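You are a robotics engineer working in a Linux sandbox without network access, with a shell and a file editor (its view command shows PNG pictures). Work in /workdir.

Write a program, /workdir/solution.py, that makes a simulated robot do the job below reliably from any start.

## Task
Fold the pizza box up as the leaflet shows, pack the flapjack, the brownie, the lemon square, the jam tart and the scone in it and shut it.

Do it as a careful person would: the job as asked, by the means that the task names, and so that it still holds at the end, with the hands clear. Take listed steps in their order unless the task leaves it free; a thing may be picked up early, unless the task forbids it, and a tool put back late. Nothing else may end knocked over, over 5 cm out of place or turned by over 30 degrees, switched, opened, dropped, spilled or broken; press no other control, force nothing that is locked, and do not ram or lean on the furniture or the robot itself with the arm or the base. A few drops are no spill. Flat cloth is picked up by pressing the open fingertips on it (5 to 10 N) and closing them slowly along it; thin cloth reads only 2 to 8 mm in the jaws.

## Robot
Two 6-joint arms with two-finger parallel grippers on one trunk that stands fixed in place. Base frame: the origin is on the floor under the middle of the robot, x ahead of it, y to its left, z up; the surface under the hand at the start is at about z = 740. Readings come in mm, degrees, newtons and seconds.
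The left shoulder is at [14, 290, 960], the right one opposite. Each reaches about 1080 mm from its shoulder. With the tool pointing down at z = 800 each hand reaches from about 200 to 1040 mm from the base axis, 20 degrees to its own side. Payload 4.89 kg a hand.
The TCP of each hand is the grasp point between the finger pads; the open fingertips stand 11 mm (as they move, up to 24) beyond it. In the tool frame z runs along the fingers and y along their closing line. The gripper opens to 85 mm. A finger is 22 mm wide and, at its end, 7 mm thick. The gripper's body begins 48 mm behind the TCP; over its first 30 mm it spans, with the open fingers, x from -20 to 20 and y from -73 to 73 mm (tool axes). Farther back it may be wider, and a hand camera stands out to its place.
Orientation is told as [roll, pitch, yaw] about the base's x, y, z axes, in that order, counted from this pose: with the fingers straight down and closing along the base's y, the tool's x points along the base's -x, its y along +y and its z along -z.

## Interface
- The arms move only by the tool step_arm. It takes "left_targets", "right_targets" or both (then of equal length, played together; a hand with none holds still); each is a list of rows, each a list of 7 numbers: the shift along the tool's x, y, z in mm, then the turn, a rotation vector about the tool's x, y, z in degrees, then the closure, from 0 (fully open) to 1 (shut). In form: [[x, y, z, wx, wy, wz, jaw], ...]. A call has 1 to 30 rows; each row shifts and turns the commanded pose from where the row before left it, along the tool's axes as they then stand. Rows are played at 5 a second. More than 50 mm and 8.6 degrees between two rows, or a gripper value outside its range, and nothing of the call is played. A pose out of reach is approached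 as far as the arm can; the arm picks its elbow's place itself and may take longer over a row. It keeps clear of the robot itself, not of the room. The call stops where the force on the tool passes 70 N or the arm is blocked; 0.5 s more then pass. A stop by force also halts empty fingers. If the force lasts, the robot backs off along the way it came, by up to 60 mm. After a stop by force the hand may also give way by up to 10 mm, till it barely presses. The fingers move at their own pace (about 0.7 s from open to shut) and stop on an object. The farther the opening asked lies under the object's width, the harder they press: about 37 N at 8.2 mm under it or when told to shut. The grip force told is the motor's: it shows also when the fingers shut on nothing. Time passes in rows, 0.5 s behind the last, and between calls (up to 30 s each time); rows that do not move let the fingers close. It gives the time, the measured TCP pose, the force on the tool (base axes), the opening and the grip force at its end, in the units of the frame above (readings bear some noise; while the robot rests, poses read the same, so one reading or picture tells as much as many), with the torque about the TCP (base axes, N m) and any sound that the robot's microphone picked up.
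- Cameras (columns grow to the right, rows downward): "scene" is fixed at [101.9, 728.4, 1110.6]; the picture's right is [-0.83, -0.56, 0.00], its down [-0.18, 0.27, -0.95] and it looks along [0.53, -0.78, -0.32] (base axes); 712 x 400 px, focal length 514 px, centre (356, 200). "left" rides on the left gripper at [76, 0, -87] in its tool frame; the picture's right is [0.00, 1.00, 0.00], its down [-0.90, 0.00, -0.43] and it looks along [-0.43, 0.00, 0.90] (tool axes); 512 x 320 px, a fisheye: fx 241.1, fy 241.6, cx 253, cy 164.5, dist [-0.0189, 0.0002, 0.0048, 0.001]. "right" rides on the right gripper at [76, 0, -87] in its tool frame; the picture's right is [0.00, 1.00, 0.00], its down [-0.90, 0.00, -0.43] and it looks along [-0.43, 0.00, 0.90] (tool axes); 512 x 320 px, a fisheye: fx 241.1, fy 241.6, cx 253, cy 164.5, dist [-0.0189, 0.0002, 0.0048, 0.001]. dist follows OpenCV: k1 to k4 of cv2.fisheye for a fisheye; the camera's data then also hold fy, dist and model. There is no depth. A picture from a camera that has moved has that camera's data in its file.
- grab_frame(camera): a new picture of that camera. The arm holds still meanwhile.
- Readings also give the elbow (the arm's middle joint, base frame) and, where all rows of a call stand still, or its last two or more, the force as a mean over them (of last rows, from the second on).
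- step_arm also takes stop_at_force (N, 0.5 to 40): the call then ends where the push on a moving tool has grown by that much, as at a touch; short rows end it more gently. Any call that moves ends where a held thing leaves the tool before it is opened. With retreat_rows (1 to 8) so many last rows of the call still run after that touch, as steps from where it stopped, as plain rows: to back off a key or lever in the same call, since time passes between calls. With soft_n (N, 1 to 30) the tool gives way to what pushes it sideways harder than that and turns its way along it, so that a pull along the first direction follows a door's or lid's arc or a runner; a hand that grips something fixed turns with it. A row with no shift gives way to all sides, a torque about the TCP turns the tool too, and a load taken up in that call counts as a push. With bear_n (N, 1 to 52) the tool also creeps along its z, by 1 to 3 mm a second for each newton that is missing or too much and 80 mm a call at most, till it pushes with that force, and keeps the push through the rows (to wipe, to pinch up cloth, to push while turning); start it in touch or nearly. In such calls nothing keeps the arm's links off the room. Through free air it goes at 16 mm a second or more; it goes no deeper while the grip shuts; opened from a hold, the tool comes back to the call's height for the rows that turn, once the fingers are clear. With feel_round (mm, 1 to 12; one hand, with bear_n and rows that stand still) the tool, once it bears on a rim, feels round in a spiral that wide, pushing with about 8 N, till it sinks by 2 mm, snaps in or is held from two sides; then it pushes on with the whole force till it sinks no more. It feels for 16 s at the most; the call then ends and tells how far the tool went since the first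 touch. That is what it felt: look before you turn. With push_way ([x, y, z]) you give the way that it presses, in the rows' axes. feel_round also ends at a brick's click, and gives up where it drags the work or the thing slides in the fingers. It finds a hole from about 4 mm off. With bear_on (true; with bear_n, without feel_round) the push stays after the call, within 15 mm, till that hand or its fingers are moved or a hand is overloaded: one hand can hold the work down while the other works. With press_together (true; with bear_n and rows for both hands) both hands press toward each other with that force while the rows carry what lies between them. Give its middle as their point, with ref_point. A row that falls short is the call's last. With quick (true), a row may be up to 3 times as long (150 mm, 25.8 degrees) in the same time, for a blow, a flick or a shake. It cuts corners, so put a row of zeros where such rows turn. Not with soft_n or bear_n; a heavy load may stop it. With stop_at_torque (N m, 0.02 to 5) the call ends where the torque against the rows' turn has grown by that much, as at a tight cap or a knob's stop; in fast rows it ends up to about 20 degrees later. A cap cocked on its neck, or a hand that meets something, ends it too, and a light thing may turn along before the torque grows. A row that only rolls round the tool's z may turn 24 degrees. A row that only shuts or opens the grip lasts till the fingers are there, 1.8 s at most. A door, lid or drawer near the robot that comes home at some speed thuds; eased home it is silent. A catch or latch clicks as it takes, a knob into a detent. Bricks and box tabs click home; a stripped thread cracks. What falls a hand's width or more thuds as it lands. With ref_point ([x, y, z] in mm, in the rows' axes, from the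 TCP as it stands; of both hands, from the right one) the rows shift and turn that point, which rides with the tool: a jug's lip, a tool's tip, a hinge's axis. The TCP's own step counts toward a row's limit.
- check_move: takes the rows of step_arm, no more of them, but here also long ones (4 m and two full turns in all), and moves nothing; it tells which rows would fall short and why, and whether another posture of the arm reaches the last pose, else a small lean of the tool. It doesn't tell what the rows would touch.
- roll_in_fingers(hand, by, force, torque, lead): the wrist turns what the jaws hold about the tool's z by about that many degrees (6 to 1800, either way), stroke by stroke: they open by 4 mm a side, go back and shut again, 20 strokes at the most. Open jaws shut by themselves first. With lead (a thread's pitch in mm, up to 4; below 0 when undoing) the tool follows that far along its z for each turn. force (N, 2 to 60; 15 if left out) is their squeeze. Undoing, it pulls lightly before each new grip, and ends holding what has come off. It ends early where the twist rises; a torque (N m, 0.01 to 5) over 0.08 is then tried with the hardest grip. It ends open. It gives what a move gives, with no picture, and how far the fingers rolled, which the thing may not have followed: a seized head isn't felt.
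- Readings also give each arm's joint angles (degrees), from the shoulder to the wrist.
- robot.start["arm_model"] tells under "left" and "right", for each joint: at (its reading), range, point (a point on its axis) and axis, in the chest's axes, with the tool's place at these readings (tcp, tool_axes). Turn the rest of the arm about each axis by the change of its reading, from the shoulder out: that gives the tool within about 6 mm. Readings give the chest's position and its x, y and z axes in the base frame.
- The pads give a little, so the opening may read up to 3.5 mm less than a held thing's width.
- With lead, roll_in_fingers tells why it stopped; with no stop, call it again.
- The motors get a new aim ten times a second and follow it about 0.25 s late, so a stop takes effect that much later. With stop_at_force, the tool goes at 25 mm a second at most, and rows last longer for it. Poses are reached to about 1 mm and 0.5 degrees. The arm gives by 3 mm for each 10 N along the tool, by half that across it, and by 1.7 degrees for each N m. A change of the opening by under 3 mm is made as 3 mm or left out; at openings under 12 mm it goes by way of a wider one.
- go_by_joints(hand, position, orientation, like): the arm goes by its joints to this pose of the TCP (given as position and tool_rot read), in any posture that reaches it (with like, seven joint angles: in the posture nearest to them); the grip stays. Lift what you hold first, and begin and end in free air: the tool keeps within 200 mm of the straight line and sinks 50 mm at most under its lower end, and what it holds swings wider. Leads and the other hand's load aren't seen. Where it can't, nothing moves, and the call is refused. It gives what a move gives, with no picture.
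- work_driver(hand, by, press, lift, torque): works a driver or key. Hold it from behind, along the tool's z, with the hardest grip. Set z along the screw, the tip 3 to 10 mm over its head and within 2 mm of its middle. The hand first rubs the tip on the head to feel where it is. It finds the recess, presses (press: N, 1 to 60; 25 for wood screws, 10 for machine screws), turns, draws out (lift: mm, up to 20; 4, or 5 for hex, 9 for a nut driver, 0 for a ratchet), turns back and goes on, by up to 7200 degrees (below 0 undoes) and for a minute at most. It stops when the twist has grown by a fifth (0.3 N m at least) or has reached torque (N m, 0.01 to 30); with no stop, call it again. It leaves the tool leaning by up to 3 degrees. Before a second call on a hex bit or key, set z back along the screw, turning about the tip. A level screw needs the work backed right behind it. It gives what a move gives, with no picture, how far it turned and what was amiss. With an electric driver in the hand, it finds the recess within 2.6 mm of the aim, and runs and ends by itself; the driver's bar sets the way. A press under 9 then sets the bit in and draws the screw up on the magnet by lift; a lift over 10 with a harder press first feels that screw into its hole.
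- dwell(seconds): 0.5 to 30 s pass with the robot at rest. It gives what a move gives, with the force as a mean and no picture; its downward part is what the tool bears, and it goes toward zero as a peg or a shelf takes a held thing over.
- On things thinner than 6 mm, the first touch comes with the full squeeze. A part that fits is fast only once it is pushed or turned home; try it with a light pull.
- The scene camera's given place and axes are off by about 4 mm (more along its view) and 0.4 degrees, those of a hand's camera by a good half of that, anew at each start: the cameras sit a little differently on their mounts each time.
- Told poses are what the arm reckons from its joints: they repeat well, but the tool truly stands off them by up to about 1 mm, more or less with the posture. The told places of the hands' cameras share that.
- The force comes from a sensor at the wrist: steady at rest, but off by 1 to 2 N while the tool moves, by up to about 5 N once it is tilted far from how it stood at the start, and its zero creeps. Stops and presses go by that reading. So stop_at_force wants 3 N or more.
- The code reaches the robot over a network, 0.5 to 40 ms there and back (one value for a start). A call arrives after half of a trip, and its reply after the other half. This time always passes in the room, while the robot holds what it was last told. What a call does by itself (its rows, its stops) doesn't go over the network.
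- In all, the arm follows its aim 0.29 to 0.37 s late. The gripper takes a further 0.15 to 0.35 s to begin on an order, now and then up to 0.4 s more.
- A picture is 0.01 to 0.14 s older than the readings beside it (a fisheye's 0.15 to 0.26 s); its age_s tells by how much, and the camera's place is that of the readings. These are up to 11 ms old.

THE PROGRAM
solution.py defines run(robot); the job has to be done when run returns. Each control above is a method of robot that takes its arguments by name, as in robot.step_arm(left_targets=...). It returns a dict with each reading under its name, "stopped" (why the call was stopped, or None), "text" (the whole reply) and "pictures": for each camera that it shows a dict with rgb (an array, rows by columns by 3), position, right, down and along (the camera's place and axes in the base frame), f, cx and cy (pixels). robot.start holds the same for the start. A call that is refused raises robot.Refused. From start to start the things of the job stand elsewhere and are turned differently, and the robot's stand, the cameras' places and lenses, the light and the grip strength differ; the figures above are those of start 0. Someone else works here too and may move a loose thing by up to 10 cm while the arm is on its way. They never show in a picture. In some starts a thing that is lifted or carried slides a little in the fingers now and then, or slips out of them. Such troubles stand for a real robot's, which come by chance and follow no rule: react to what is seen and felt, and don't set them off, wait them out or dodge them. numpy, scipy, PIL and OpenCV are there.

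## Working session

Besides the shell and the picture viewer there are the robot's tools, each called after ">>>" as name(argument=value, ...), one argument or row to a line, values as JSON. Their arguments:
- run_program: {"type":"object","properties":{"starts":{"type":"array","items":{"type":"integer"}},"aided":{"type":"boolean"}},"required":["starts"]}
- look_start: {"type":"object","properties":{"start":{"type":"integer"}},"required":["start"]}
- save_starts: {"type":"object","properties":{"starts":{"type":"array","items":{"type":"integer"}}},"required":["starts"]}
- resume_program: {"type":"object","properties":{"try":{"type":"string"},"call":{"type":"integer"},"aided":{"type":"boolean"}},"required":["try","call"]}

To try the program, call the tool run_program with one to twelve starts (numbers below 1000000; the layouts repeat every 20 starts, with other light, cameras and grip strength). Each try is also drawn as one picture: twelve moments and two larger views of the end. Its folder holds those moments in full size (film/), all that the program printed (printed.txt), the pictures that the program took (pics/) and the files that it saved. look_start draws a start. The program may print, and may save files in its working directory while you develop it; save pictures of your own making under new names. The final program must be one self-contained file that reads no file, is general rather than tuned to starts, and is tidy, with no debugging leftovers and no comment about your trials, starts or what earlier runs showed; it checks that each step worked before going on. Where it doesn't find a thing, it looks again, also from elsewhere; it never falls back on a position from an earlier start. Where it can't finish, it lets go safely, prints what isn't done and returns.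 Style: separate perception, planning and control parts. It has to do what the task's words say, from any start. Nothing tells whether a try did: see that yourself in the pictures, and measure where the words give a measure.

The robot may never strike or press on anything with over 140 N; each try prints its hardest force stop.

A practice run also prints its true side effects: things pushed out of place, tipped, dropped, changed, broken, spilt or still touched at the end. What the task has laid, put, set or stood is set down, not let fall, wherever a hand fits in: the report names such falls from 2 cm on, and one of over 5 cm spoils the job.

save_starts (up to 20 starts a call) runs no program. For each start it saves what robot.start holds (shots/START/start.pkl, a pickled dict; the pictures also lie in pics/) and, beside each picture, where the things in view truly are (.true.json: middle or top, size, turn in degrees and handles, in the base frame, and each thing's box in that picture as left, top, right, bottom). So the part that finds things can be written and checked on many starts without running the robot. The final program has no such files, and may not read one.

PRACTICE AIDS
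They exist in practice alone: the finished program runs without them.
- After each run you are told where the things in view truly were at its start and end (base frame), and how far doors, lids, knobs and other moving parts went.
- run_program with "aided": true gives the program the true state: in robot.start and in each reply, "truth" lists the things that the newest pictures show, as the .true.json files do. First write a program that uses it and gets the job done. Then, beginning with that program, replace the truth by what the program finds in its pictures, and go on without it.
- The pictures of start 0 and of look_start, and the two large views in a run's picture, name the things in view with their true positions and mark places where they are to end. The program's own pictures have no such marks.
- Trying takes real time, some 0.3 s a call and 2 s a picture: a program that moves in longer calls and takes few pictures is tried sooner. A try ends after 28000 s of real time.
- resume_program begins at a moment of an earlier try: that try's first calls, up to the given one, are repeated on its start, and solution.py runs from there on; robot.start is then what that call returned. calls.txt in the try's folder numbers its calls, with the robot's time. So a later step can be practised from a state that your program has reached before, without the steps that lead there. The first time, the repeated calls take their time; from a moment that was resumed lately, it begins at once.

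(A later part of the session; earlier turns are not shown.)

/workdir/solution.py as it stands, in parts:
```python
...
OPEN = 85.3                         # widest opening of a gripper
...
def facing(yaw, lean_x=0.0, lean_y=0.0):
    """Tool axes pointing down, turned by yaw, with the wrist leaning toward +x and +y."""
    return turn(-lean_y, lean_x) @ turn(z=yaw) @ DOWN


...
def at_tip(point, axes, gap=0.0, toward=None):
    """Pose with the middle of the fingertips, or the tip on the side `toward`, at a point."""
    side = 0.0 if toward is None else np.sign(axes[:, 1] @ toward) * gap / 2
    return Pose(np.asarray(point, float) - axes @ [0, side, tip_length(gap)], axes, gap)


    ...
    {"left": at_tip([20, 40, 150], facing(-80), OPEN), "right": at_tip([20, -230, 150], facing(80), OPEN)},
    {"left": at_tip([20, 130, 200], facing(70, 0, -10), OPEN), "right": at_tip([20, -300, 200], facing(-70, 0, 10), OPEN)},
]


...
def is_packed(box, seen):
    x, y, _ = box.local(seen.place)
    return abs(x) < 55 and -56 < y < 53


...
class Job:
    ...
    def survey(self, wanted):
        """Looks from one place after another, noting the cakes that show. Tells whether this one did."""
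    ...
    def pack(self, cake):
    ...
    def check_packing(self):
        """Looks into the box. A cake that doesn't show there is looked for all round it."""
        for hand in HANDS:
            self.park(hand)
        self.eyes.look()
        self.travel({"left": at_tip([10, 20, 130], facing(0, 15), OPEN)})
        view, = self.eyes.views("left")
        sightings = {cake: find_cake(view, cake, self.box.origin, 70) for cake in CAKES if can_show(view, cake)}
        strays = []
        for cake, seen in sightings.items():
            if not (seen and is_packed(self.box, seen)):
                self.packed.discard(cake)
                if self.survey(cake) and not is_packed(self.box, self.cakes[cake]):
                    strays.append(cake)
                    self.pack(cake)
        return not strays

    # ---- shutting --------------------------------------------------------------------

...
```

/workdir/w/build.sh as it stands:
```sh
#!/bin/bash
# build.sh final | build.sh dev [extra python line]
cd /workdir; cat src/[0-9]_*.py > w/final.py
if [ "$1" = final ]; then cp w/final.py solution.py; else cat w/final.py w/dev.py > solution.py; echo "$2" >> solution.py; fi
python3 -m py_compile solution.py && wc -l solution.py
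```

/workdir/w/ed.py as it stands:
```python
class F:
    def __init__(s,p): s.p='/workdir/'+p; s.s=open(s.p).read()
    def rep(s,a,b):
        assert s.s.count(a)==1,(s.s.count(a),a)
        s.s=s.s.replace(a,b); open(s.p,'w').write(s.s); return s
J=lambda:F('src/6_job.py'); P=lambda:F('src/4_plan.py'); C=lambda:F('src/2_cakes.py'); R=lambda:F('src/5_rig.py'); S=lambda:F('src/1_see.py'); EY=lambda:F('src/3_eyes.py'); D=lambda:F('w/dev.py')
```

```bash
cd /workdir; w/build.sh final; python3 -m pyflakes solution.py 2>&1 | head; awk 'length>120{print FILENAME": "FNR": "length}' solution.py; python3 - <<'E'
import re,ast
s=open('/workdir/solution.py').read()
t=ast.parse(s)
names=set()
for n in ast.walk(t):
    if isinstance(n,(ast.FunctionDef,ast.ClassDef)): names.add(n.name)
    if isinstance(n,ast.Name) and isinstance(n.ctx,ast.Store): names.add(n.id)
    if isinstance(n,ast.arg): names.add(n.arg)
    if isinstance(n,ast.alias): names.add(n.asname or n.name)
for n in sorted(names):
    if len(re.findall(r'\b'+n+r'\b',s))<2: print('once:',n)
E
grep -n "truth\|open(\|pickle\|print(" solution.py; grep -n "#" solution.py | grep -v "# ---\|# ===" | cut -c1-150
```

```text
1639 solution.py
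python3.13: No module named pyflakes
solution.py: 634: 123
1184:                print("Not done:", "; ".join(name for name, _ in steps[index:]))
1186:        print("The box is folded, packed and shut.")
1193:                print(f"Could not {name} at this go.")
1195:                print(f"Could not {name} at this go: {trouble}.")
1210:            print(f"Could not let go cleanly: {trouble}.")
17:# Geometry
21:TABLE = 740.0                       # height of the table top
22:CARD = 2.75                         # thickness of the card
23:OPEN = 85.3                         # widest opening of a gripper
24:DOWN = np.diag([-1.0, 1.0, -1.0])   # tool axes with the fingers straight down
175:# Perception
178:CARD_OVER_TABLE = 0.4       # by how much the card's colour is usually warmer than the table's
179:DARK = 45                   # below this green level a pixel's colour tells nothing
433:CAKE_FOOT = TABLE + 3.5     # about where a cake's foot is, on the tray or in the box
490:    green = greenness(rgb) - max(known.table_greenness, 0.22)    # Overexposed, the table loses its tint.
572:        self.assumed = dict.fromkeys(CREASES, 0.0)      # crease angles as last measured
573:        self.slack = dict.fromkeys(CREASES, 1.5)        # how far they may have strayed
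624:# Planning: tool poses, in the box's frame unless said otherwise
627:AWAY = {"left": facing(0, 0, 35), "right": facing(0, 0, -40)}   # leaning clear of the other hand
660:    width: float        # from the crease to the panel's edge
663:    start: float        # where along the crease the finger takes the edge ...
664:    end: float          # ... and where it goes from there, clear of the pinning hand
666:    peak: float         # the card springs back, so the finger goes this far ...
667:    hold: float         # ... and stays for so many seconds
668:    rest: float         # the angle that this should leave
669:    least: float        # the angle that will do
701:PRIED = 12.0    # about where a panel stays once it has been pried off the table
705:# The wings are creased only half way: pressing outward on the sides, they keep the lid shut.
742:FLOOR_PIN = (0, 15), facing(0, 0, 19), 25   # place, axes and force of the left hand within the walls
749:ROLL_X = -22.0      # where along the front wall the left hand works, leaving room for the right
798:LID_PIN = (0, 5), facing(90, 0, 38), 25     # as FLOOR_PIN, but leaning out of the right wrist's way
876:# Each cake's place in the box, and the yaw of the hand that leaves its fingers room there.
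884:# Places to look for cakes from, in pairs: what two views agree on lies at a cake's height.
894:GRIP_DEPTH = 3.5    # the fingertips stay this far above a held cake's foot
895:LOW = 35.0          # how far a cake is lifted to clear the others ...
896:OVER_WALL = 62.0    # ... and to clear the box's walls
897:OVER_LID = 265.0    # height of the fingertips as a hand crosses the raised lid
918:    tilt: float         # about the closing line, so the cake stays level
919:    span: float         # the cake's size between the fingers
920:    play: float = 6.5   # how far each finger stays off it on the way down
1005:# Control
1011:    WRIST_MIDDLE = {"left": -20.0, "right": 20.0}   # the yaw about which each wrist turns freely
1146:        self.blank = None       # the box as it was first found
1147:        self.cakes = {}         # where each cake that is still to be packed was last seen
1149:        self.carrying = None    # the transfer under way, while the fingers are shut on a cake
1253:            if angle < 36:          # From above, lower angles look too much like flat to be relied on.
1259:            if fold in SIDES:       # On the way over, its ears meet the floor and bend outward.
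1268:        if fold is INNER_WALL:      # Its crease lies just beyond another that yields with it.
1303:        if ear.end == "back":       # Short of square, it would overhang the back wall and lock it.
```

```bash
cd /workdir/w; python3 - <<'E'
from ed import *
P().rep('''    {"left": at_tip([20, 130, 200], facing(70, 0, -10), OPEN), "right": at_tip([20, -300, 200], facing(-70, 0, 10), OPEN)},
''','''    {"left": at_tip([20, 130, 200], facing(70, 0, -10), OPEN),
     "right": at_tip([20, -300, 200], facing(-70, 0, 10), OPEN)},
''')
J().rep('''                self.packed.discard(cake)
                if self.survey(cake) and not is_packed(self.box, self.cakes[cake]):
                    strays.append(cake)
                    self.pack(cake)
''','''                self.packed.discard(cake)
                if not self.survey(cake):
                    print(f"The {cake.name} was set down in the box, but shows neither there nor elsewhere.")
                elif not is_packed(self.box, self.cakes[cake]):
                    strays.append(cake)
                    self.pack(cake)
''')
E
./build.sh final; OMP_NUM_THREADS=1 python3 dry.py 0 9 2>&1 | head -3 | cut -c1-200; cd ..; sed -n 1,16p solution.py; cp solution.py w/solution_v1.py; md5sum solution.py
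```

```text
1642 solution.py
9 529 r39/91/0 p6 r45/1/0 p6 r-39/1/0 p6 r-3/1/0 p6 r3/1/10 p6 
0 515 r26/91/0 p6 r32/1/0 p6 r38/1/0 p6 r-1/1/0 p6 r5/1/0 p6 
fold the far side up | arms 29 link-1/link1  L[75  3 37] R[-26 -29  14] s9
"""Folds the pizza box, packs the five cakes in it and shuts it.

Parts: geometry (frames and the card's model), perception (pictures to the state of
the box and the cakes), planning (tool paths) and control (moves, checks, retries).
Lengths are in mm, angles in degrees and forces in N.
"""
import re
from dataclasses import dataclass, field, replace
from functools import partial
from itertools import product

import cv2
import numpy as np
from scipy.spatial.transform import Rotation

# ======================================================================================
08cf8e3084baccc236235b6217412a26  solution.py
```

>>> run_program(
  starts=[1000,1001,1002,1003,1004,1005,1006,1007,1008,1009],
  aided=false,
)

```text
start 1000: the program ran to its end; ended at 670 s after 519 calls; force stops 0; side effects: none; picture: runs/079_start1000/film.png
truly, at the start (base frame, mm): pizza box middle [595.0, 200.0, 741.0], turned 180.0 degrees; flapjack middle [481.0, -405.0, 753.0], turned 116.0 degrees; pizza box inside top [595.0, 198.0, 743.0], turned 180.0 degrees; brownie middle [489.0, -335.0, 754.0], turned 122.0 degrees; lemon square middle [558.0, -349.0, 754.0], turned 128.0 degrees; jam tart middle [567.0, -279.0, 753.0], turned 134.0 degrees; scone middle [636.0, -293.0, 754.0], turned 140.0 degrees; pizza box back wall middle [595.0, 84.0, 741.0], turned to -0.0 degrees (shut 90.0, open 0.0); pizza box right back ear middle [485.0, 84.0, 741.0], turned to 0.0 degrees (shut 90.0, open 0.0); pizza box right side middle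 [484.0, 200.0, 741.0], turned to 0.0 degrees (shut 90.0, open 0.0); pizza box lid middle [595.0, -27.0, 741.0], turned to 0.0 degrees (shut 90.0, open 0.0); pizza box right lid wing middle [494.0, -30.0, 741.0], turned to 0.0 degrees (shut 90.0, open 0.0); pizza box left back ear middle [705.0, 84.0, 741.0], turned to 0.0 degrees (shut 90.0, open 0.0); pizza box left side middle [706.0, 200.0, 741.0], turned to 0.0 degrees (shut 90.0, open 0.0); pizza box left lid wing middle [696.0, -30.0, 741.0], turned to 0.0 degrees (shut 90.0, open 0.0); cake tray middle [543.0, -328.0, 746.0], turned -54.0 degrees
truly, at the end (base frame, mm): pizza box inside top [607.0, 208.0, 743.0], turned 180.0 degrees; pizza box wall top middle [608.0, 298.0, 790.0], turned to 78.6 degrees (shut 90.0, open 0.0); pizza box front wall middle [608.0, 301.0, 766.0], turned to 89.5 degrees (shut 90.0, open 0.0); pizza box inner wall middle [608.0, 294.0, 767.0], turned to 100.4 degrees (shut 90.0, open 0.0); pizza box lid flap middle [607.0, 288.0, 768.0], turned to 101.2 degrees (shut 90.0, open 0.0); pizza box lid middle [607.0, 205.0, 789.0], turned to 89.9 degrees (shut 90.0, open 0.0); pizza box back wall middle [607.0, 118.0, 766.0], turned to 90.8 degrees (shut 90.0, open 0.0); pizza box left lid wing middle [690.0, 208.0, 770.0], turned to 87.7 degrees (shut 90.0, open 0.0); pizza box left side middle [694.0, 209.0, 766.0], turned to 89.2 degrees (shut 90.0, open 0.0); pizza box right lid wing middle [525.0, 208.0, 770.0], turned to 87.7 degrees (shut 90.0, open 0.0); pizza box right side middle [521.0, 210.0, 766.0], turned to 89.2 degrees (shut 90.0, open 0.0); box leaflet middle [907.0, 110.0, 873.0], turned -97.0 degrees; cake tray middle [543.0, -328.0, 746.0], turned -54.0 degrees
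truly, parts that move: pizza box back wall turns from 90 (shut) to 0 (open) degrees: -0 at the start, -0.4 to 91 on the way, 90.8 at the end; pizza box right back ear turns from 90 (shut) to 0 (open) degrees: 0 at the start, -22.9 to 165.3 on the way, 98.2 at the end; pizza box right side turns from 90 (shut) to 0 (open) degrees: 0 at the start, 0 to 144.3 on the way, 89.2 at the end; pizza box lid turns from 90 (shut) to 0 (open) degrees: 0 at the start, 0 to 89.9 on the way, 89.9 at the end; pizza box right lid wing turns from 90 (shut) to 0 (open) degrees: 0 at the start, 0 to 99.7 on the way, 87.7 at the end; pizza box left back ear turns from 90 (shut) to 0 (open) degrees: 0 at the start, -22.2 to 162.8 on the way, 96.5 at the end; pizza box left side turns from 90 (shut) to 0 (open) degrees: 0 at the start, 0 to 144 on the way, 89.2 at the end; pizza box left lid wing turns from 90 (shut) to 0 (open) degrees: 0 at the start, 0 to 102.2 on the way, 87.7 at the end
Could not pack the scone at this go: the scone did not come along.
The box is folded, packed and shut.

start 1001: the program ran to its end; ended at 667 s after 495 calls; force stops 0; side effects: none; picture: runs/079_start1001/film.png
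truly, at the start (base frame, mm): pizza box middle [445.0, 350.0, 741.0], turned -180.0 degrees; flapjack middle [421.0, -116.0, 753.0], turned 45.0 degrees; pizza box inside top [445.0, 348.0, 743.0], turned -180.0 degrees; brownie middle [491.0, -101.0, 754.0], turned 51.0 degrees; lemon square middle [500.0, -171.0, 754.0], turned 57.0 degrees; jam tart middle [569.0, -156.0, 753.0], turned 63.0 degrees; scone middle [579.0, -226.0, 754.0], turned 69.0 degrees; box leaflet middle [732.0, 234.0, 873.0], turned -92.0 degrees; cake tray middle [515.0, -150.0, 746.0], turned -125.0 degrees; pizza box left back ear middle [555.0, 235.0, 741.0], turned to 0.0 degrees (shut 90.0, open 0.0); pizza box left side middle [556.0, 350.0, 741.0], turned to 0.0 degrees (shut 90.0, open 0.0); pizza box left lid wing middle [546.0, 120.0, 741.0], turned to 0.0 degrees (shut 90.0, open 0.0); pizza box back wall middle [445.0, 234.0, 741.0], turned to -0.0 degrees (shut 90.0, open 0.0); pizza box lid flap middle [445.0, 18.0, 741.0], turned to 0.0 degrees (shut 90.0, open 0.0); pizza box left front ear middle [555.0, 467.0, 741.0], turned to -0.0 degrees (shut 90.0, open 0.0); pizza box lid middle [445.0, 124.0, 741.0], turned to 0.0 degrees (shut 90.0, open 0.0)
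truly, at the end (base frame, mm): pizza box inside top [457.0, 250.0, 743.0], turned 180.0 degrees; pizza box wall top middle [457.0, 340.0, 790.0], turned to 88.5 degrees (shut 90.0, open 0.0); pizza box front wall middle [457.0, 344.0, 766.0], turned to 89.4 degrees (shut 90.0, open 0.0); pizza box inner wall middle [457.0, 336.0, 766.0], turned to 90.7 degrees (shut 90.0, open 0.0); pizza box lid flap middle [457.0, 330.0, 768.0], turned to 100.8 degrees (shut 90.0, open 0.0); pizza box lid middle [457.0, 247.0, 789.0], turned to 89.9 degrees (shut 90.0, open 0.0); pizza box back wall middle [457.0, 160.0, 766.0], turned to 90.7 degrees (shut 90.0, open 0.0); pizza box left lid wing middle [540.0, 250.0, 770.0], turned to 87.7 degrees (shut 90.0, open 0.0); pizza box left side middle [544.0, 251.0, 766.0], turned to 89.2 degrees (shut 90.0, open 0.0); pizza box right lid wing middle [374.0, 251.0, 770.0], turned to 87.7 degrees (shut 90.0, open 0.0); pizza box right side middle [370.0, 252.0, 766.0], turned to 89.2 degrees (shut 90.0, open 0.0); cake tray middle [515.0, -150.0, 746.0], turned -125.0 degrees; box leaflet middle [732.0, 234.0, 873.0], turned -92.0 degrees
truly, parts that move: pizza box left back ear turns from 90 (shut) to 0 (open) degrees: 0 at the start, -24.7 to 161.3 on the way, 95.7 at the end; pizza box left side turns from 90 (shut) to 0 (open) degrees: 0 at the start, 0 to 145 on the way, 89.2 at the end; pizza box left lid wing turns from 90 (shut) to 0 (open) degrees: 0 at the start, 0 to 106.3 on the way, 87.7 at the end; pizza box back wall turns from 90 (shut) to 0 (open) degrees: -0 at the start, -1.6 to 90.8 on the way, 90.7 at the end; pizza box lid flap turns from 90 (shut) to 0 (open) degrees: 0 at the start, 0 to 172 on the way,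 100.8 at the end; pizza box left front ear turns from 90 (shut) to 0 (open) degrees: -0 at the start, -24.8 to 157.6 on the way, 89.6 at the end; pizza box lid turns from 90 (shut) to 0 (open) degrees: 0 at the start, -0.6 to 89.9 on the way, 89.9 at the end; pizza box front wall turns from 90 (shut) to 0 (open) degrees: -0 at the start, -0 to 90.6 on the way, 89.4 at the end
The box is folded, packed and shut.

start 1002: the program ran to its end; ended at 649 s after 491 calls; force stops 0; side effects: none; picture: runs/079_start1002/film.png
truly, at the start (base frame, mm): pizza box middle [495.0, 300.0, 741.0], turned -180.0 degrees; flapjack middle [538.0, -203.0, 753.0], turned -120.0 degrees; pizza box inside top [495.0, 298.0, 743.0], turned -180.0 degrees; brownie middle [475.0, -235.0, 754.0], turned -114.0 degrees; lemon square middle [448.0, -169.0, 754.0], turned -108.0 degrees; jam tart middle [385.0, -201.0, 753.0], turned -102.0 degrees; scone middle [358.0, -136.0, 754.0], turned -96.0 degrees; box leaflet middle [804.0, 209.0, 873.0], turned -98.0 degrees; pizza box left back ear middle [605.0, 185.0, 741.0], turned to 0.0 degrees (shut 90.0, open 0.0); pizza box left side middle [606.0, 300.0, 741.0], turned to 0.0 degrees (shut 90.0, open 0.0); cake tray middle [439.0, -194.0, 746.0], turned 70.0 degrees; pizza box back wall middle [495.0, 184.0, 741.0], turned to -0.0 degrees (shut 90.0, open 0.0); pizza box left lid wing middle [596.0, 70.0, 741.0], turned to 0.0 degrees (shut 90.0, open 0.0); pizza box left front ear middle [605.0, 417.0, 741.0], turned to -0.0 degrees (shut 90.0, open 0.0); pizza box lid middle [495.0, 74.0, 741.0], turned to 0.0 degrees (shut 90.0, open 0.0); pizza box front wall middle [495.0, 416.0, 741.0], turned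 to -0.0 degrees (shut 90.0, open 0.0)
truly, at the end (base frame, mm): pizza box inside top [512.0, 197.0, 743.0], turned 180.0 degrees; pizza box wall top middle [512.0, 288.0, 790.0], turned to 88.3 degrees (shut 90.0, open 0.0); pizza box front wall middle [512.0, 291.0, 766.0], turned to 89.4 degrees (shut 90.0, open 0.0); pizza box inner wall middle [512.0, 284.0, 766.0], turned to 90.8 degrees (shut 90.0, open 0.0); pizza box lid flap middle [512.0, 277.0, 767.0], turned to 101.8 degrees (shut 90.0, open 0.0); pizza box lid middle [512.0, 195.0, 788.0], turned to 90.4 degrees (shut 90.0, open 0.0); pizza box back wall middle [512.0, 108.0, 766.0], turned to 90.7 degrees (shut 90.0, open 0.0); pizza box left lid wing middle [594.0, 197.0, 769.0], turned to 87.7 degrees (shut 90.0, open 0.0); pizza box left side middle [598.0, 199.0, 766.0], turned to 89.3 degrees (shut 90.0, open 0.0); pizza box right lid wing middle [429.0, 198.0, 769.0], turned to 87.7 degrees (shut 90.0, open 0.0); pizza box right side middle [425.0, 199.0, 766.0], turned to 89.3 degrees (shut 90.0, open 0.0); cake tray middle [439.0, -194.0, 746.0], turned 70.0 degrees; box leaflet middle [804.0, 209.0, 873.0], turned -98.0 degrees
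truly, parts that move: pizza box left back ear turns from 90 (shut) to 0 (open) degrees: 0 at the start, -20.3 to 160.9 on the way, 95.3 at the end; pizza box left side turns from 90 (shut) to 0 (open) degrees: 0 at the start, 0 to 143.3 on the way, 89.3 at the end; pizza box back wall turns from 90 (shut) to 0 (open) degrees: -0 at the start, -1 to 90.8 on the way, 90.7 at the end; pizza box left lid wing turns from 90 (shut) to 0 (open) degrees: 0 at the start, 0 to 105.4 on the way, 87.7 at the end; pizza box left front ear turns from 90 (shut) to 0 (open) degrees: -0 at the start, -20.3 to 159 on the way, 89.6 at the end; pizza box lid turns from 90 (shut) to 0 (open) degrees: 0 at the start, -0.5 to 90.4 on the way, 90.4 at the end; pizza box front wall turns from 90 (shut) to 0 (open) degrees: -0 at the start, -0 to 90.7 on the way, 89.4 at the end; pizza box wall top turns from 90 (shut) to 0 (open) degrees: -0 at the start, -0.7 to 89.9 on the way, 88.3 at the end
The box is folded, packed and shut.

start 1003: the program ran to its end; ended at 689 s after 498 calls; force stops 0; side effects: none; picture: runs/079_start1003/film.png
truly, at the start (base frame, mm): pizza box middle [445.0, 300.0, 741.0], turned 180.0 degrees; flapjack middle [529.0, -133.0, 753.0], turned -15.0 degrees; pizza box inside top [445.0, 298.0, 743.0], turned 180.0 degrees; brownie middle [576.0, -186.0, 754.0], turned -9.0 degrees; lemon square middle [520.0, -228.0, 754.0], turned -3.0 degrees; jam tart middle [567.0, -281.0, 753.0], turned 3.0 degrees; scone middle [510.0, -324.0, 754.0], turned 9.0 degrees; box leaflet middle [732.0, 226.0, 873.0], turned -88.0 degrees; pizza box left back ear middle [555.0, 184.0, 741.0], turned to 0.0 degrees (shut 90.0, open 0.0);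 pizza box left side middle [556.0, 300.0, 741.0], turned to 0.0 degrees (shut 90.0, open 0.0); pizza box left lid wing middle [546.0, 70.0, 741.0], turned to 0.0 degrees (shut 90.0, open 0.0); pizza box back wall middle [445.0, 184.0, 741.0], turned to -0.0 degrees (shut 90.0, open 0.0); pizza box left front ear middle [556.0, 417.0, 741.0], turned to -0.0 degrees (shut 90.0, open 0.0); pizza box lid middle [445.0, 73.0, 741.0], turned to 0.0 degrees (shut 90.0, open 0.0); cake tray middle [545.0, -231.0, 746.0], turned 175.0 degrees; pizza box front wall middle [445.0, 415.0, 741.0], turned to -0.0 degrees (shut 90.0, open 0.0)
truly, at the end (base frame, mm): pizza box inside top [458.0, 218.0, 743.0], turned -178.0 degrees; pizza box wall top middle [454.0, 308.0, 790.0], turned to 88.8 degrees (shut 90.0, open 0.0); pizza box front wall middle [454.0, 311.0, 766.0], turned to 89.4 degrees (shut 90.0, open 0.0); pizza box inner wall middle [454.0, 304.0, 766.0], turned to 90.3 degrees (shut 90.0, open 0.0); pizza box lid flap middle [454.0, 297.0, 768.0], turned to 101.9 degrees (shut 90.0, open 0.0); pizza box lid middle [458.0, 215.0, 788.0], turned to 89.9 degrees (shut 90.0, open 0.0); pizza box back wall middle [461.0, 128.0, 766.0], turned to 90.8 degrees (shut 90.0, open 0.0); pizza box left lid wing middle [540.0, 221.0, 770.0], turned to 87.7 degrees (shut 90.0, open 0.0); pizza box left side middle [544.0, 223.0, 766.0], turned to 89.3 degrees (shut 90.0, open 0.0); pizza box right lid wing middle [375.0, 215.0, 770.0], turned to 87.7 degrees (shut 90.0, open 0.0); pizza box right side middle [371.0, 216.0, 766.0], turned to 89.3 degrees (shut 90.0, open 0.0); cake tray middle [545.0, -231.0, 746.0], turned 175.0 degrees; box leaflet middle [732.0, 226.0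, 873.0], turned -88.0 degrees
truly, parts that move: pizza box left back ear turns from 90 (shut) to 0 (open) degrees: 0 at the start, -27.5 to 161.5 on the way, 95.8 at the end; pizza box left side turns from 90 (shut) to 0 (open) degrees: 0 at the start, 0 to 146 on the way, 89.3 at the end; pizza box left lid wing turns from 90 (shut) to 0 (open) degrees: 0 at the start, 0 to 103.1 on the way, 87.7 at the end; pizza box back wall turns from 90 (shut) to 0 (open) degrees: -0 at the start, -1.3 to 90.8 on the way, 90.8 at the end; pizza box left front ear turns from 90 (shut) to 0 (open) degrees: -0 at the start, -27.5 to 157 on the way, 89.6 at the end; pizza box lid turns from 90 (shut) to 0 (open) degrees: 0 at the start, 0 to 89.9 on the way, 89.9 at the end; pizza box front wall turns from 90 (shut) to 0 (open) degrees: -0 at the start, -0 to 90.6 on the way, 89.4 at the end; pizza box wall top turns from 90 (shut) to 0 (open) degrees: -0 at the start, -0.7 to 90.5 on the way, 88.8 at the end
The box is folded, packed and shut.

start 1004: the program ran to its end; ended at 646 s after 482 calls; force stops 0; side effects: none; picture: runs/079_start1004/film.png
truly, at the start (base frame, mm): pizza box middle [395.0, 150.0, 741.0], turned -180.0 degrees; flapjack middle [579.0, -479.0, 753.0], turned -179.0 degrees; pizza box inside top [395.0, 148.0, 743.0], turned -180.0 degrees; brownie middle [519.0, -442.0, 754.0], turned -173.0 degrees; lemon square middle [560.0, -385.0, 754.0], turned -167.0 degrees; jam tart middle [500.0, -348.0, 753.0], turned -161.0 degrees; scone middle [542.0, -291.0, 754.0], turned -155.0 degrees; box leaflet middle [681.0, 69.0, 873.0], turned -90.0 degrees; cake tray middle [535.0, -390.0, 746.0], turned 11.0 degrees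; pizza box left back ear middle [505.0, 35.0, 741.0], turned to 0.0 degrees (shut 90.0, open 0.0); pizza box left side middle [506.0, 150.0, 741.0], turned to 0.0 degrees (shut 90.0, open 0.0); pizza box left lid wing middle [496.0, -80.0, 741.0], turned to 0.0 degrees (shut 90.0, open 0.0); pizza box back wall middle [395.0, 34.0, 741.0], turned to -0.0 degrees (shut 90.0, open 0.0); pizza box left front ear middle [505.0, 267.0, 741.0], turned to -0.0 degrees (shut 90.0, open 0.0); pizza box lid middle [395.0, -76.0, 741.0], turned to 0.0 degrees (shut 90.0, open 0.0); pizza box front wall middle [395.0, 266.0, 741.0], turned to -0.0 degrees (shut 90.0, open 0.0)
truly, at the end (base frame, mm): pizza box inside top [408.0, 150.0, 743.0], turned -176.0 degrees; pizza box wall top middle [401.0, 240.0, 790.0], turned to 86.1 degrees (shut 90.0, open 0.0); pizza box front wall middle [401.0, 243.0, 766.0], turned to 89.4 degrees (shut 90.0, open 0.0); pizza box inner wall middle [401.0, 236.0, 766.0], turned to 93.0 degrees (shut 90.0, open 0.0); pizza box lid flap middle [402.0, 229.0, 768.0], turned to 101.9 degrees (shut 90.0, open 0.0); pizza box lid middle [408.0, 147.0, 788.0], turned to 90.2 degrees (shut 90.0, open 0.0); pizza box back wall middle [415.0, 60.0, 766.0], turned to 90.7 degrees (shut 90.0, open 0.0); pizza box left lid wing middle [490.0, 156.0, 769.0], turned to 87.7 degrees (shut 90.0, open 0.0); pizza box left side middle [494.0, 158.0, 766.0], turned to 89.3 degrees (shut 90.0, open 0.0); pizza box right lid wing middle [325.0, 144.0, 769.0], turned to 87.7 degrees (shut 90.0, open 0.0); pizza box right side middle [321.0, 145.0, 766.0], turned to 89.3 degrees (shut 90.0, open 0.0); box leaflet middle [681.0, 69.0, 873.0], turned -90.0 degrees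; cake tray middle [535.0, -390.0, 746.0], turned 11.0 degrees
truly, parts that move: pizza box left back ear turns from 90 (shut) to 0 (open) degrees: 0 at the start, -19.4 to 167.3 on the way, 99.4 at the end; pizza box left side turns from 90 (shut) to 0 (open) degrees: 0 at the start, 0 to 143 on the way, 89.3 at the end; pizza box left lid wing turns from 90 (shut) to 0 (open) degrees: 0 at the start, 0 to 99.3 on the way, 87.7 at the end; pizza box back wall turns from 90 (shut) to 0 (open) degrees: -0 at the start, -0.2 to 90.7 on the way, 90.7 at the end; pizza box left front ear turns from 90 (shut) to 0 (open) degrees: -0 at the start, -19.4 to 160.2 on the way, 89.6 at the end; pizza box lid turns from 90 (shut) to 0 (open) degrees: 0 at the start, 0 to 90.2 on the way, 90.2 at the end; pizza box front wall turns from 90 (shut) to 0 (open) degrees: -0 at the start, -0 to 90.6 on the way, 89.4 at the end; pizza box wall top turns from 90 (shut) to 0 (open) degrees: -0 at the start, -0.6 to 87.7 on the way, 86.1 at the end
The box is folded, packed and shut.

start 1005: the program ran to its end; ended at 716 s after 530 calls; force stops 0; side effects: none; picture: runs/079_start1005/film.png
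truly, at the start (base frame, mm): pizza box middle [495.0, 300.0, 741.0], turned 180.0 degrees; flapjack middle [472.0, -313.0, 753.0], turned 134.0 degrees; pizza box inside top [495.0, 298.0, 743.0], turned 180.0 degrees; brownie middle [458.0, -244.0, 754.0], turned 140.0 degrees; lemon square middle [528.0, -235.0, 754.0], turned 146.0 degrees; jam tart middle [514.0, -166.0, 753.0], turned 152.0 degrees; scone middle [584.0, -157.0, 754.0], turned 158.0 degrees; box leaflet middle [807.0, 194.0, 873.0], turned -97.0 degrees; pizza box left back ear middle [605.0, 184.0, 741.0], turned to 0.0 degrees (shut 90.0, open 0.0); pizza box left lid wing middle [596.0, 70.0, 741.0], turned to 0.0 degrees (shut 90.0, open 0.0); pizza box left side middle [606.0, 300.0, 741.0], turned to 0.0 degrees (shut 90.0, open 0.0); pizza box back wall middle [495.0, 184.0, 741.0], turned to -0.0 degrees (shut 90.0, open 0.0); cake tray middle [507.0, -220.0, 746.0], turned -36.0 degrees; pizza box lid middle [495.0, 73.0, 741.0], turned to 0.0 degrees (shut 90.0, open 0.0); pizza box right back ear middle [385.0, 184.0, 741.0], turned to 0.0 degrees (shut 90.0, open 0.0); pizza box left front ear middle [606.0, 417.0, 741.0], turned to -0.0 degrees (shut 90.0, open 0.0)
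truly, at the end (base frame, mm): pizza box inside top [517.0, 203.0, 743.0], turned -177.0 degrees; pizza box wall top middle [512.0, 293.0, 790.0], turned to 78.1 degrees (shut 90.0, open 0.0); pizza box front wall middle [512.0, 296.0, 766.0], turned to 89.5 degrees (shut 90.0, open 0.0); pizza box inner wall middle [512.0, 289.0, 767.0], turned to 100.8 degrees (shut 90.0, open 0.0); pizza box lid flap middle [512.0, 283.0, 769.0], turned to 98.5 degrees (shut 90.0, open 0.0); pizza box lid middle [517.0, 200.0, 789.0], turned to 89.7 degrees (shut 90.0, open 0.0); pizza box back wall middle [522.0, 113.0, 766.0], turned to 90.8 degrees (shut 90.0, open 0.0); pizza box left lid wing middle [600.0, 208.0, 770.0], turned to 87.7 degrees (shut 90.0, open 0.0); pizza box left side middle [604.0, 209.0, 766.0], turned to 89.2 degrees (shut 90.0, open 0.0); pizza box right lid wing middle [434.0, 198.0, 770.0], turned to 87.7 degrees (shut 90.0, open 0.0); pizza box right side middle [430.0, 199.0, 766.0], turned to 89.2 degrees (shut 90.0, open 0.0); cake tray middle [507.0, -220.0, 746.0], turned -36.0 degrees; box leaflet middle [807.0, 194.0, 873.0], turned -97.0 degrees
truly, parts that move: pizza box left back ear turns from 90 (shut) to 0 (open) degrees: 0 at the start, -20.5 to 163.7 on the way, 97.1 at the end; pizza box left lid wing turns from 90 (shut) to 0 (open) degrees: 0 at the start, 0 to 101.6 on the way, 87.7 at the end; pizza box left side turns from 90 (shut) to 0 (open) degrees: 0 at the start, 0 to 143.4 on the way, 89.2 at the end; pizza box back wall turns from 90 (shut) to 0 (open) degrees: -0 at the start, -1.6 to 90.8 on the way, 90.8 at the end; pizza box lid turns from 90 (shut) to 0 (open) degrees: 0 at the start, 0 to 89.7 on the way, 89.7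 at the end; pizza box right back ear turns from 90 (shut) to 0 (open) degrees: 0 at the start, -25 to 162.2 on the way, 96.4 at the end; pizza box left front ear turns from 90 (shut) to 0 (open) degrees: -0 at the start, -20.5 to 156.4 on the way, 89.6 at the end; pizza box front wall turns from 90 (shut) to 0 (open) degrees: -0 at the start, -0 to 90.6 on the way, 89.5 at the end
The box is folded, packed and shut.

start 1006: the program ran to its end; ended at 663 s after 493 calls; force stops 0; side effects: none; picture: runs/079_start1006/film.png
truly, at the start (base frame, mm): pizza box middle [495.0, 300.0, 741.0], turned 180.0 degrees; flapjack middle [578.0, -310.0, 753.0], turned -178.0 degrees; pizza box inside top [495.0, 298.0, 743.0], turned 180.0 degrees; brownie middle [517.0, -274.0, 754.0], turned -172.0 degrees; lemon square middle [557.0, -217.0, 754.0], turned -166.0 degrees; jam tart middle [497.0, -181.0, 753.0], turned -160.0 degrees; scone middle [537.0, -123.0, 754.0], turned -154.0 degrees; box leaflet middle [805.0, 187.0, 873.0], turned -95.0 degrees; pizza box left back ear middle [605.0, 184.0, 741.0], turned to 0.0 degrees (shut 90.0, open 0.0); cake tray middle [532.0, -222.0, 746.0], turned 12.0 degrees; pizza box left side middle [606.0, 300.0, 741.0], turned to 0.0 degrees (shut 90.0, open 0.0); pizza box back wall middle [495.0, 184.0, 741.0], turned to -0.0 degrees (shut 90.0, open 0.0); pizza box left lid wing middle [596.0, 70.0, 741.0], turned to 0.0 degrees (shut 90.0, open 0.0); pizza box lid middle [495.0, 73.0, 741.0], turned to 0.0 degrees (shut 90.0, open 0.0); pizza box left front ear middle [606.0, 417.0, 741.0], turned to -0.0 degrees (shut 90.0, open 0.0); pizza box right back ear middle [385.0, 184.0, 741.0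], turned to 0.0 degrees (shut 90.0, open 0.0)
truly, at the end (base frame, mm): pizza box inside top [512.0, 200.0, 743.0], turned -178.0 degrees; pizza box wall top middle [509.0, 290.0, 790.0], turned to 80.0 degrees (shut 90.0, open 0.0); pizza box front wall middle [509.0, 294.0, 766.0], turned to 89.5 degrees (shut 90.0, open 0.0); pizza box inner wall middle [509.0, 287.0, 767.0], turned to 99.0 degrees (shut 90.0, open 0.0); pizza box lid flap middle [510.0, 280.0, 768.0], turned to 101.9 degrees (shut 90.0, open 0.0); pizza box lid middle [512.0, 198.0, 789.0], turned to 89.8 degrees (shut 90.0, open 0.0); pizza box back wall middle [515.0, 111.0, 766.0], turned to 90.8 degrees (shut 90.0, open 0.0); pizza box left lid wing middle [595.0, 203.0, 770.0], turned to 87.7 degrees (shut 90.0, open 0.0); pizza box left side middle [599.0, 205.0, 766.0], turned to 89.3 degrees (shut 90.0, open 0.0); pizza box right side middle [425.0, 199.0, 766.0], turned to 89.2 degrees (shut 90.0, open 0.0); cake tray middle [532.0, -222.0, 746.0], turned 12.0 degrees; box leaflet middle [805.0, 187.0, 873.0], turned -95.0 degrees
truly, parts that move: pizza box left back ear turns from 90 (shut) to 0 (open) degrees: 0 at the start, -14.9 to 166.8 on the way, 99.1 at the end; pizza box left side turns from 90 (shut) to 0 (open) degrees: 0 at the start, 0 to 141.7 on the way, 89.3 at the end; pizza box back wall turns from 90 (shut) to 0 (open) degrees: -0 at the start, -0.3 to 90.8 on the way, 90.8 at the end; pizza box left lid wing turns from 90 (shut) to 0 (open) degrees: 0 at the start, 0 to 105.2 on the way, 87.7 at the end; pizza box lid turns from 90 (shut) to 0 (open) degrees: 0 at the start, -0.3 to 89.8 on the way, 89.8 at the end; pizza box left front ear turns from 90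 (shut) to 0 (open) degrees: -0 at the start, -14.9 to 157.6 on the way, 89.6 at the end; pizza box right back ear turns from 90 (shut) to 0 (open) degrees: 0 at the start, -27.4 to 161.7 on the way, 96.1 at the end; pizza box front wall turns from 90 (shut) to 0 (open) degrees: -0 at the start, -0 to 90.6 on the way, 89.5 at the end
The box is folded, packed and shut.

start 1007: the program ran to its end; ended at 659 s after 482 calls; force stops 0; side effects: none; picture: runs/079_start1007/film.png
truly, at the start (base frame, mm): pizza box middle [495.0, 150.0, 741.0], turned -180.0 degrees; flapjack middle [605.0, -374.0, 753.0], turned -104.0 degrees; pizza box inside top [495.0, 148.0, 743.0], turned -180.0 degrees; brownie middle [553.0, -422.0, 754.0], turned -98.0 degrees; lemon square middle [509.0, -367.0, 754.0], turned -92.0 degrees; jam tart middle [457.0, -415.0, 753.0], turned -86.0 degrees; scone middle [413.0, -360.0, 754.0], turned -80.0 degrees; pizza box left back ear middle [605.0, 35.0, 741.0], turned to 0.0 degrees (shut 90.0, open 0.0); pizza box back wall middle [495.0, 34.0, 741.0], turned to -0.0 degrees (shut 90.0, open 0.0); box leaflet middle [786.0, 36.0, 873.0], turned -92.0 degrees; pizza box left side middle [606.0, 150.0, 741.0], turned to 0.0 degrees (shut 90.0, open 0.0); pizza box left lid wing middle [596.0, -80.0, 741.0], turned to 0.0 degrees (shut 90.0, open 0.0); pizza box lid middle [495.0, -76.0, 741.0], turned to 0.0 degrees (shut 90.0, open 0.0); pizza box right back ear middle [385.0, 35.0, 741.0], turned to 0.0 degrees (shut 90.0, open 0.0); cake tray middle [507.0, -393.0, 746.0], turned 86.0 degrees; pizza box right lid wing middle [394.0, -80.0, 741.0], turned to 0.0 degrees (shut 90.0, open 0.0)
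truly, at the end (base frame, mm): pizza box inside top [508.0, 152.0, 743.0], turned -178.0 degrees; pizza box wall top middle [504.0, 242.0, 790.0], turned to 78.4 degrees (shut 90.0, open 0.0); pizza box front wall middle [504.0, 246.0, 766.0], turned to 89.5 degrees (shut 90.0, open 0.0); pizza box inner wall middle [504.0, 239.0, 767.0], turned to 100.5 degrees (shut 90.0, open 0.0); pizza box lid flap middle [505.0, 232.0, 768.0], turned to 101.2 degrees (shut 90.0, open 0.0); pizza box lid middle [508.0, 150.0, 789.0], turned to 89.9 degrees (shut 90.0, open 0.0); pizza box back wall middle [512.0, 63.0, 766.0], turned to 90.7 degrees (shut 90.0, open 0.0); pizza box left side middle [595.0, 158.0, 766.0], turned to 89.2 degrees (shut 90.0, open 0.0); pizza box right lid wing middle [425.0, 149.0, 770.0], turned to 87.7 degrees (shut 90.0, open 0.0); pizza box right side middle [421.0, 150.0, 766.0], turned to 89.2 degrees (shut 90.0, open 0.0); box leaflet middle [786.0, 36.0, 873.0], turned -92.0 degrees; cake tray middle [507.0, -393.0, 746.0], turned 86.0 degrees
truly, parts that move: pizza box left back ear turns from 90 (shut) to 0 (open) degrees: 0 at the start, -19.5 to 162 on the way, 96.1 at the end; pizza box back wall turns from 90 (shut) to 0 (open) degrees: -0 at the start, -1.2 to 90.7 on the way, 90.7 at the end; pizza box left side turns from 90 (shut) to 0 (open) degrees: 0 at the start, 0 to 143.1 on the way, 89.2 at the end; pizza box left lid wing turns from 90 (shut) to 0 (open) degrees: 0 at the start, 0 to 100.4 on the way, 87.7 at the end; pizza box lid turns from 90 (shut) to 0 (open) degrees: 0 at the start, -0.7 to 89.9 on the way, 89.9 at the end; pizza box right back ear turns from 90 (shut) to 0 (open) degrees: 0 at the start, -27.9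 to 160.4 on the way, 95.3 at the end; pizza box right lid wing turns from 90 (shut) to 0 (open) degrees: 0 at the start, 0 to 102.3 on the way, 87.7 at the end; pizza box front wall turns from 90 (shut) to 0 (open) degrees: -0 at the start, -0 to 90.6 on the way, 89.5 at the end
The box is folded, packed and shut.

start 1008: the program ran to its end; ended at 440 s after 347 calls; force stops 1, the hardest at 70 N; side effects: none; picture: runs/079_start1008/film.png
truly, at the start (base frame, mm): pizza box middle [495.0, 150.0, 741.0], turned -180.0 degrees; flapjack middle [534.0, -290.0, 753.0], turned -66.0 degrees; pizza box inside top [495.0, 148.0, 743.0], turned -180.0 degrees; brownie middle [522.0, -360.0, 754.0], turned -60.0 degrees; lemon square middle [454.0, -343.0, 754.0], turned -54.0 degrees; jam tart middle [443.0, -413.0, 753.0], turned -48.0 degrees; scone middle [374.0, -396.0, 754.0], turned -42.0 degrees; cake tray middle [468.0, -364.0, 746.0], turned 124.0 degrees; box leaflet middle [783.0, 20.0, 873.0], turned -91.0 degrees; pizza box left back ear middle [605.0, 35.0, 741.0], turned to 0.0 degrees (shut 90.0, open 0.0); pizza box back wall middle [495.0, 34.0, 741.0], turned to -0.0 degrees (shut 90.0, open 0.0); pizza box lid flap middle [495.0, -182.0, 741.0], turned to 0.0 degrees (shut 90.0, open 0.0); pizza box left lid wing middle [596.0, -80.0, 741.0], turned to 0.0 degrees (shut 90.0, open 0.0); pizza box lid middle [495.0, -76.0, 741.0], turned to 0.0 degrees (shut 90.0, open 0.0); pizza box left side middle [606.0, 150.0, 741.0], turned to 0.0 degrees (shut 90.0, open 0.0); pizza box right back ear middle [385.0, 35.0, 741.0], turned to 0.0 degrees (shut 90.0, open 0.0)
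truly, at the end (base frame, mm): pizza box middle [508.0, 157.0, 741.0], turned -177.0 degrees; pizza box inside top [508.0, 155.0, 743.0], turned -177.0 degrees; brownie middle [522.0, -360.0, 754.0], turned -60.0 degrees; lemon square middle [454.0, -343.0, 754.0], turned -54.0 degrees; jam tart middle [443.0, -413.0, 753.0], turned -48.0 degrees; scone middle [374.0, -396.0, 754.0], turned -42.0 degrees; box leaflet middle [867.0, 55.0, 873.0], turned -112.0 degrees; pizza box wall top middle [502.0, 246.0, 790.0], turned to 78.3 degrees (shut 90.0, open 0.0); pizza box inner wall middle [503.0, 242.0, 767.0], turned to 100.6 degrees (shut 90.0, open 0.0); pizza box front wall middle [502.0, 249.0, 766.0], turned to 89.5 degrees (shut 90.0, open 0.0); pizza box left side middle [595.0, 162.0, 766.0], turned to 88.8 degrees (shut 90.0, open 0.0); pizza box right side middle [421.0, 152.0, 766.0], turned to 88.8 degrees (shut 90.0, open 0.0); pizza box left back ear middle [573.0, 76.0, 766.0], turned to 97.2 degrees (shut 90.0, open 0.0); pizza box right back ear middle [453.0, 68.0, 766.0], turned to 95.7 degrees (shut 90.0, open 0.0); pizza box back wall middle [514.0, 46.0, 756.0], turned to 36.8 degrees (shut 90.0, open 0.0); pizza box lid middle [519.0, -33.0, 832.0], turned to 8.9 degrees (shut 90.0, open 0.0)
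truly, parts that move: pizza box left back ear turns from 90 (shut) to 0 (open) degrees: 0 at the start, -19.3 to 163.9 on the way, 97.2 at the end; pizza box back wall turns from 90 (shut) to 0 (open) degrees: -0 at the start, -0.1 to 90.7 on the way, 36.8 at the end; pizza box lid flap turns from 90 (shut) to 0 (open) degrees: 0 at the start, 0 to 172 on the way, 101.5 at the end; pizza box left lid wing turns from 90 (shut) to 0 (open) degrees: 0 at the start, 0 to 91.1 on the way, 45.4 at the end; pizza box lid turns from 90 (shut) to 0 (open) degrees: 0 at the start, -0.8 to 17.4 on the way, 8.9 at the end; pizza box left side turns from 90 (shut) to 0 (open) degrees: 0 at the start, 0 to 143 on the way, 88.8 at the end; pizza box right back ear turns from 90 (shut) to 0 (open) degrees: 0 at the start, -27.9 to 161.2 on the way, 95.7 at the end; pizza box front wall turns from 90 (shut) to 0 (open) degrees: -0 at the start, -0 to 90.6 on the way, 89.5 at the end
Could not raise the back wall at this go: the box is not to be seen.
Could not raise the back wall at this go: stopped in row 16 (right hand): the force on the tool passed its limit at 70 N (the readings are from after the stop); the commanded pose is now the measured one.
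Could not raise the back wall at this go: a pose is out of reach.
Could not raise the back wall at this go: a pose is out of reach.
Could not let go cleanly: a pose is out of reach.
Could not let go cleanly: a pose is out of reach.
Not done: raise the back wall; push the box to where both hands can work on it; bend the lid over; pack the flapjack; pack the brownie; pack the lemon square; pack the jam tart; pack the scone; see that all cakes lie in the box; tuck the wings in; press the lid shut

start 1009: the program ran to its end; ended at 671 s after 490 calls; force stops 0; side effects: none; picture: runs/079_start1009/film.png
truly, at the start (base frame, mm): pizza box middle [395.0, 300.0, 741.0], turned 180.0 degrees; flapjack middle [417.0, -135.0, 753.0], turned -51.0 degrees; pizza box inside top [395.0, 298.0, 743.0], turned 180.0 degrees; brownie middle [424.0, -205.0, 754.0], turned -45.0 degrees; lemon square middle [353.0, -207.0, 754.0], turned -39.0 degrees; jam tart middle [361.0, -278.0, 753.0], turned -33.0 degrees; scone middle [290.0, -280.0, 754.0], turned -27.0 degrees; box leaflet middle [688.0, 225.0, 873.0], turned -93.0 degrees; cake tray middle [373.0, -224.0, 746.0], turned 139.0 degrees; pizza box left side middle [506.0, 300.0, 741.0], turned to 0.0 degrees (shut 90.0, open 0.0); pizza box left back ear middle [505.0, 184.0, 741.0], turned to 0.0 degrees (shut 90.0, open 0.0); pizza box left front ear middle [506.0, 417.0, 741.0], turned to -0.0 degrees (shut 90.0, open 0.0); pizza box left lid wing middle [496.0, 70.0, 741.0], turned to 0.0 degrees (shut 90.0, open 0.0); pizza box back wall middle [395.0, 184.0, 741.0], turned to -0.0 degrees (shut 90.0, open 0.0); pizza box lid flap middle [395.0, -33.0, 741.0], turned to 0.0 degrees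 (shut 90.0, open 0.0)
truly, at the end (base frame, mm): pizza box inside top [406.0, 220.0, 743.0], turned -178.0 degrees; pizza box wall top middle [403.0, 310.0, 790.0], turned to 82.8 degrees (shut 90.0, open 0.0); pizza box front wall middle [403.0, 313.0, 766.0], turned to 89.4 degrees (shut 90.0, open 0.0); pizza box inner wall middle [403.0, 306.0, 767.0], turned to 96.2 degrees (shut 90.0, open 0.0); pizza box lid flap middle [403.0, 299.0, 767.0], turned to 100.9 degrees (shut 90.0, open 0.0); pizza box lid middle [406.0, 217.0, 788.0], turned to 90.4 degrees (shut 90.0, open 0.0); pizza box back wall middle [408.0, 130.0, 766.0], turned to 90.8 degrees (shut 90.0, open 0.0); pizza box left lid wing middle [488.0, 222.0, 769.0], turned to 87.7 degrees (shut 90.0, open 0.0); pizza box left side middle [492.0, 224.0, 766.0], turned to 89.4 degrees (shut 90.0, open 0.0); pizza box right lid wing middle [323.0, 218.0, 769.0], turned to 87.7 degrees (shut 90.0, open 0.0); pizza box right side middle [319.0, 219.0, 766.0], turned to 89.4 degrees (shut 90.0, open 0.0); cake tray middle [373.0, -224.0, 746.0], turned 139.0 degrees; box leaflet middle [688.0, 225.0, 873.0], turned -93.0 degrees
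truly, parts that move: pizza box left side turns from 90 (shut) to 0 (open) degrees: 0 at the start, 0 to 144.9 on the way, 89.4 at the end; pizza box left back ear turns from 90 (shut) to 0 (open) degrees: 0 at the start, -24.5 to 162.4 on the way, 96.4 at the end; pizza box left front ear turns from 90 (shut) to 0 (open) degrees: -0 at the start, -24.5 to 155.3 on the way, 89.6 at the end; pizza box left lid wing turns from 90 (shut) to 0 (open) degrees: 0 at the start, 0 to 102.8 on the way, 87.7 at the end; pizza box back wall turns from 90 (shut) to 0 (open) degrees: -0 at the start, -0.2 to 90.8 on the way, 90.8 at the end; pizza box lid flap turns from 90 (shut) to 0 (open) degrees: 0 at the start, 0 to 172 on the way, 100.9 at the end; pizza box lid turns from 90 (shut) to 0 (open) degrees: 0 at the start, 0 to 90.4 on the way, 90.4 at the end; pizza box front wall turns from 90 (shut) to 0 (open) degrees: -0 at the start, -0 to 90.6 on the way, 89.4 at the end
The box is folded, packed and shut.
```

```bash
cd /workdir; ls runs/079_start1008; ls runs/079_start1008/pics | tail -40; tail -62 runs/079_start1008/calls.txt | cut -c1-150
```

```text
calls.txt
film
film.png
pics
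printed.txt
solution.py
324_left.json
324_left.png
325_right.json
325_right.png
327_scene.json
327_scene.png
328_left.json
328_left.png
329_right.json
329_right.png
331_scene.json
331_scene.png
332_left.json
332_left.png
333_right.json
333_right.png
339_scene.json
339_scene.png
340_left.json
340_left.png
341_right.json
341_right.png
343_scene.json
343_scene.png
344_left.json
344_left.png
345_right.json
345_right.png
347_scene.json
347_scene.png
348_left.json
348_left.png
349_right.json
349_right.png
354_scene.json
354_scene.png
355_left.json
355_left.png
356_right.json
356_right.png
286 381.5 s dwell
287 381.5 s grab_frame
288 381.5 s grab_frame
289 381.5 s grab_frame
290 381.7 s check_move
291 388.3 s step_arm
292 392.0 s step_arm
293 393.0 s dwell
294 393.0 s grab_frame
295 393.0 s grab_frame
296 393.0 s grab_frame
297 399.0 s step_arm
298 403.6 s dwell
299 406.0 s step_arm
300 407.0 s dwell
301 407.0 s grab_frame
302 407.0 s grab_frame
303 407.1 s grab_frame
304 408.2 s dwell
305 408.2 s grab_frame
306 408.3 s grab_frame
307 408.3 s grab_frame
308 409.6 s dwell
309 409.6 s grab_frame
310 409.6 s grab_frame
311 409.6 s grab_frame
312 411.1 s step_arm
313 412.1 s step_arm
314 413.9 s step_arm
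315 414.9 s step_arm
316 416.0 s dwell
317 416.0 s grab_frame
318 416.0 s grab_frame
319 416.0 s grab_frame
320 417.2 s dwell
321 417.2 s grab_frame
322 417.2 s grab_frame
323 417.2 s grab_frame
324 418.4 s dwell
325 418.4 s grab_frame
326 418.4 s grab_frame
327 418.5 s grab_frame
328 420.5 s step_arm
329 422.1 s step_arm
330 423.5 s step_arm
331 424.5 s dwell
332 424.6 s grab_frame
333 424.6 s grab_frame
334 424.6 s grab_frame
335 424.8 s check_move
336 428.5 s step_arm
337 429.7 s step_arm
338 430.9 s step_arm
339 432.1 s step_arm
340 433.8 s step_arm
341 434.7 s step_arm
342 435.7 s step_arm
343 436.5 s step_arm
344 437.4 s step_arm
345 438.2 s step_arm
346 439.0 s step_arm
347 439.9 s step_arm
```

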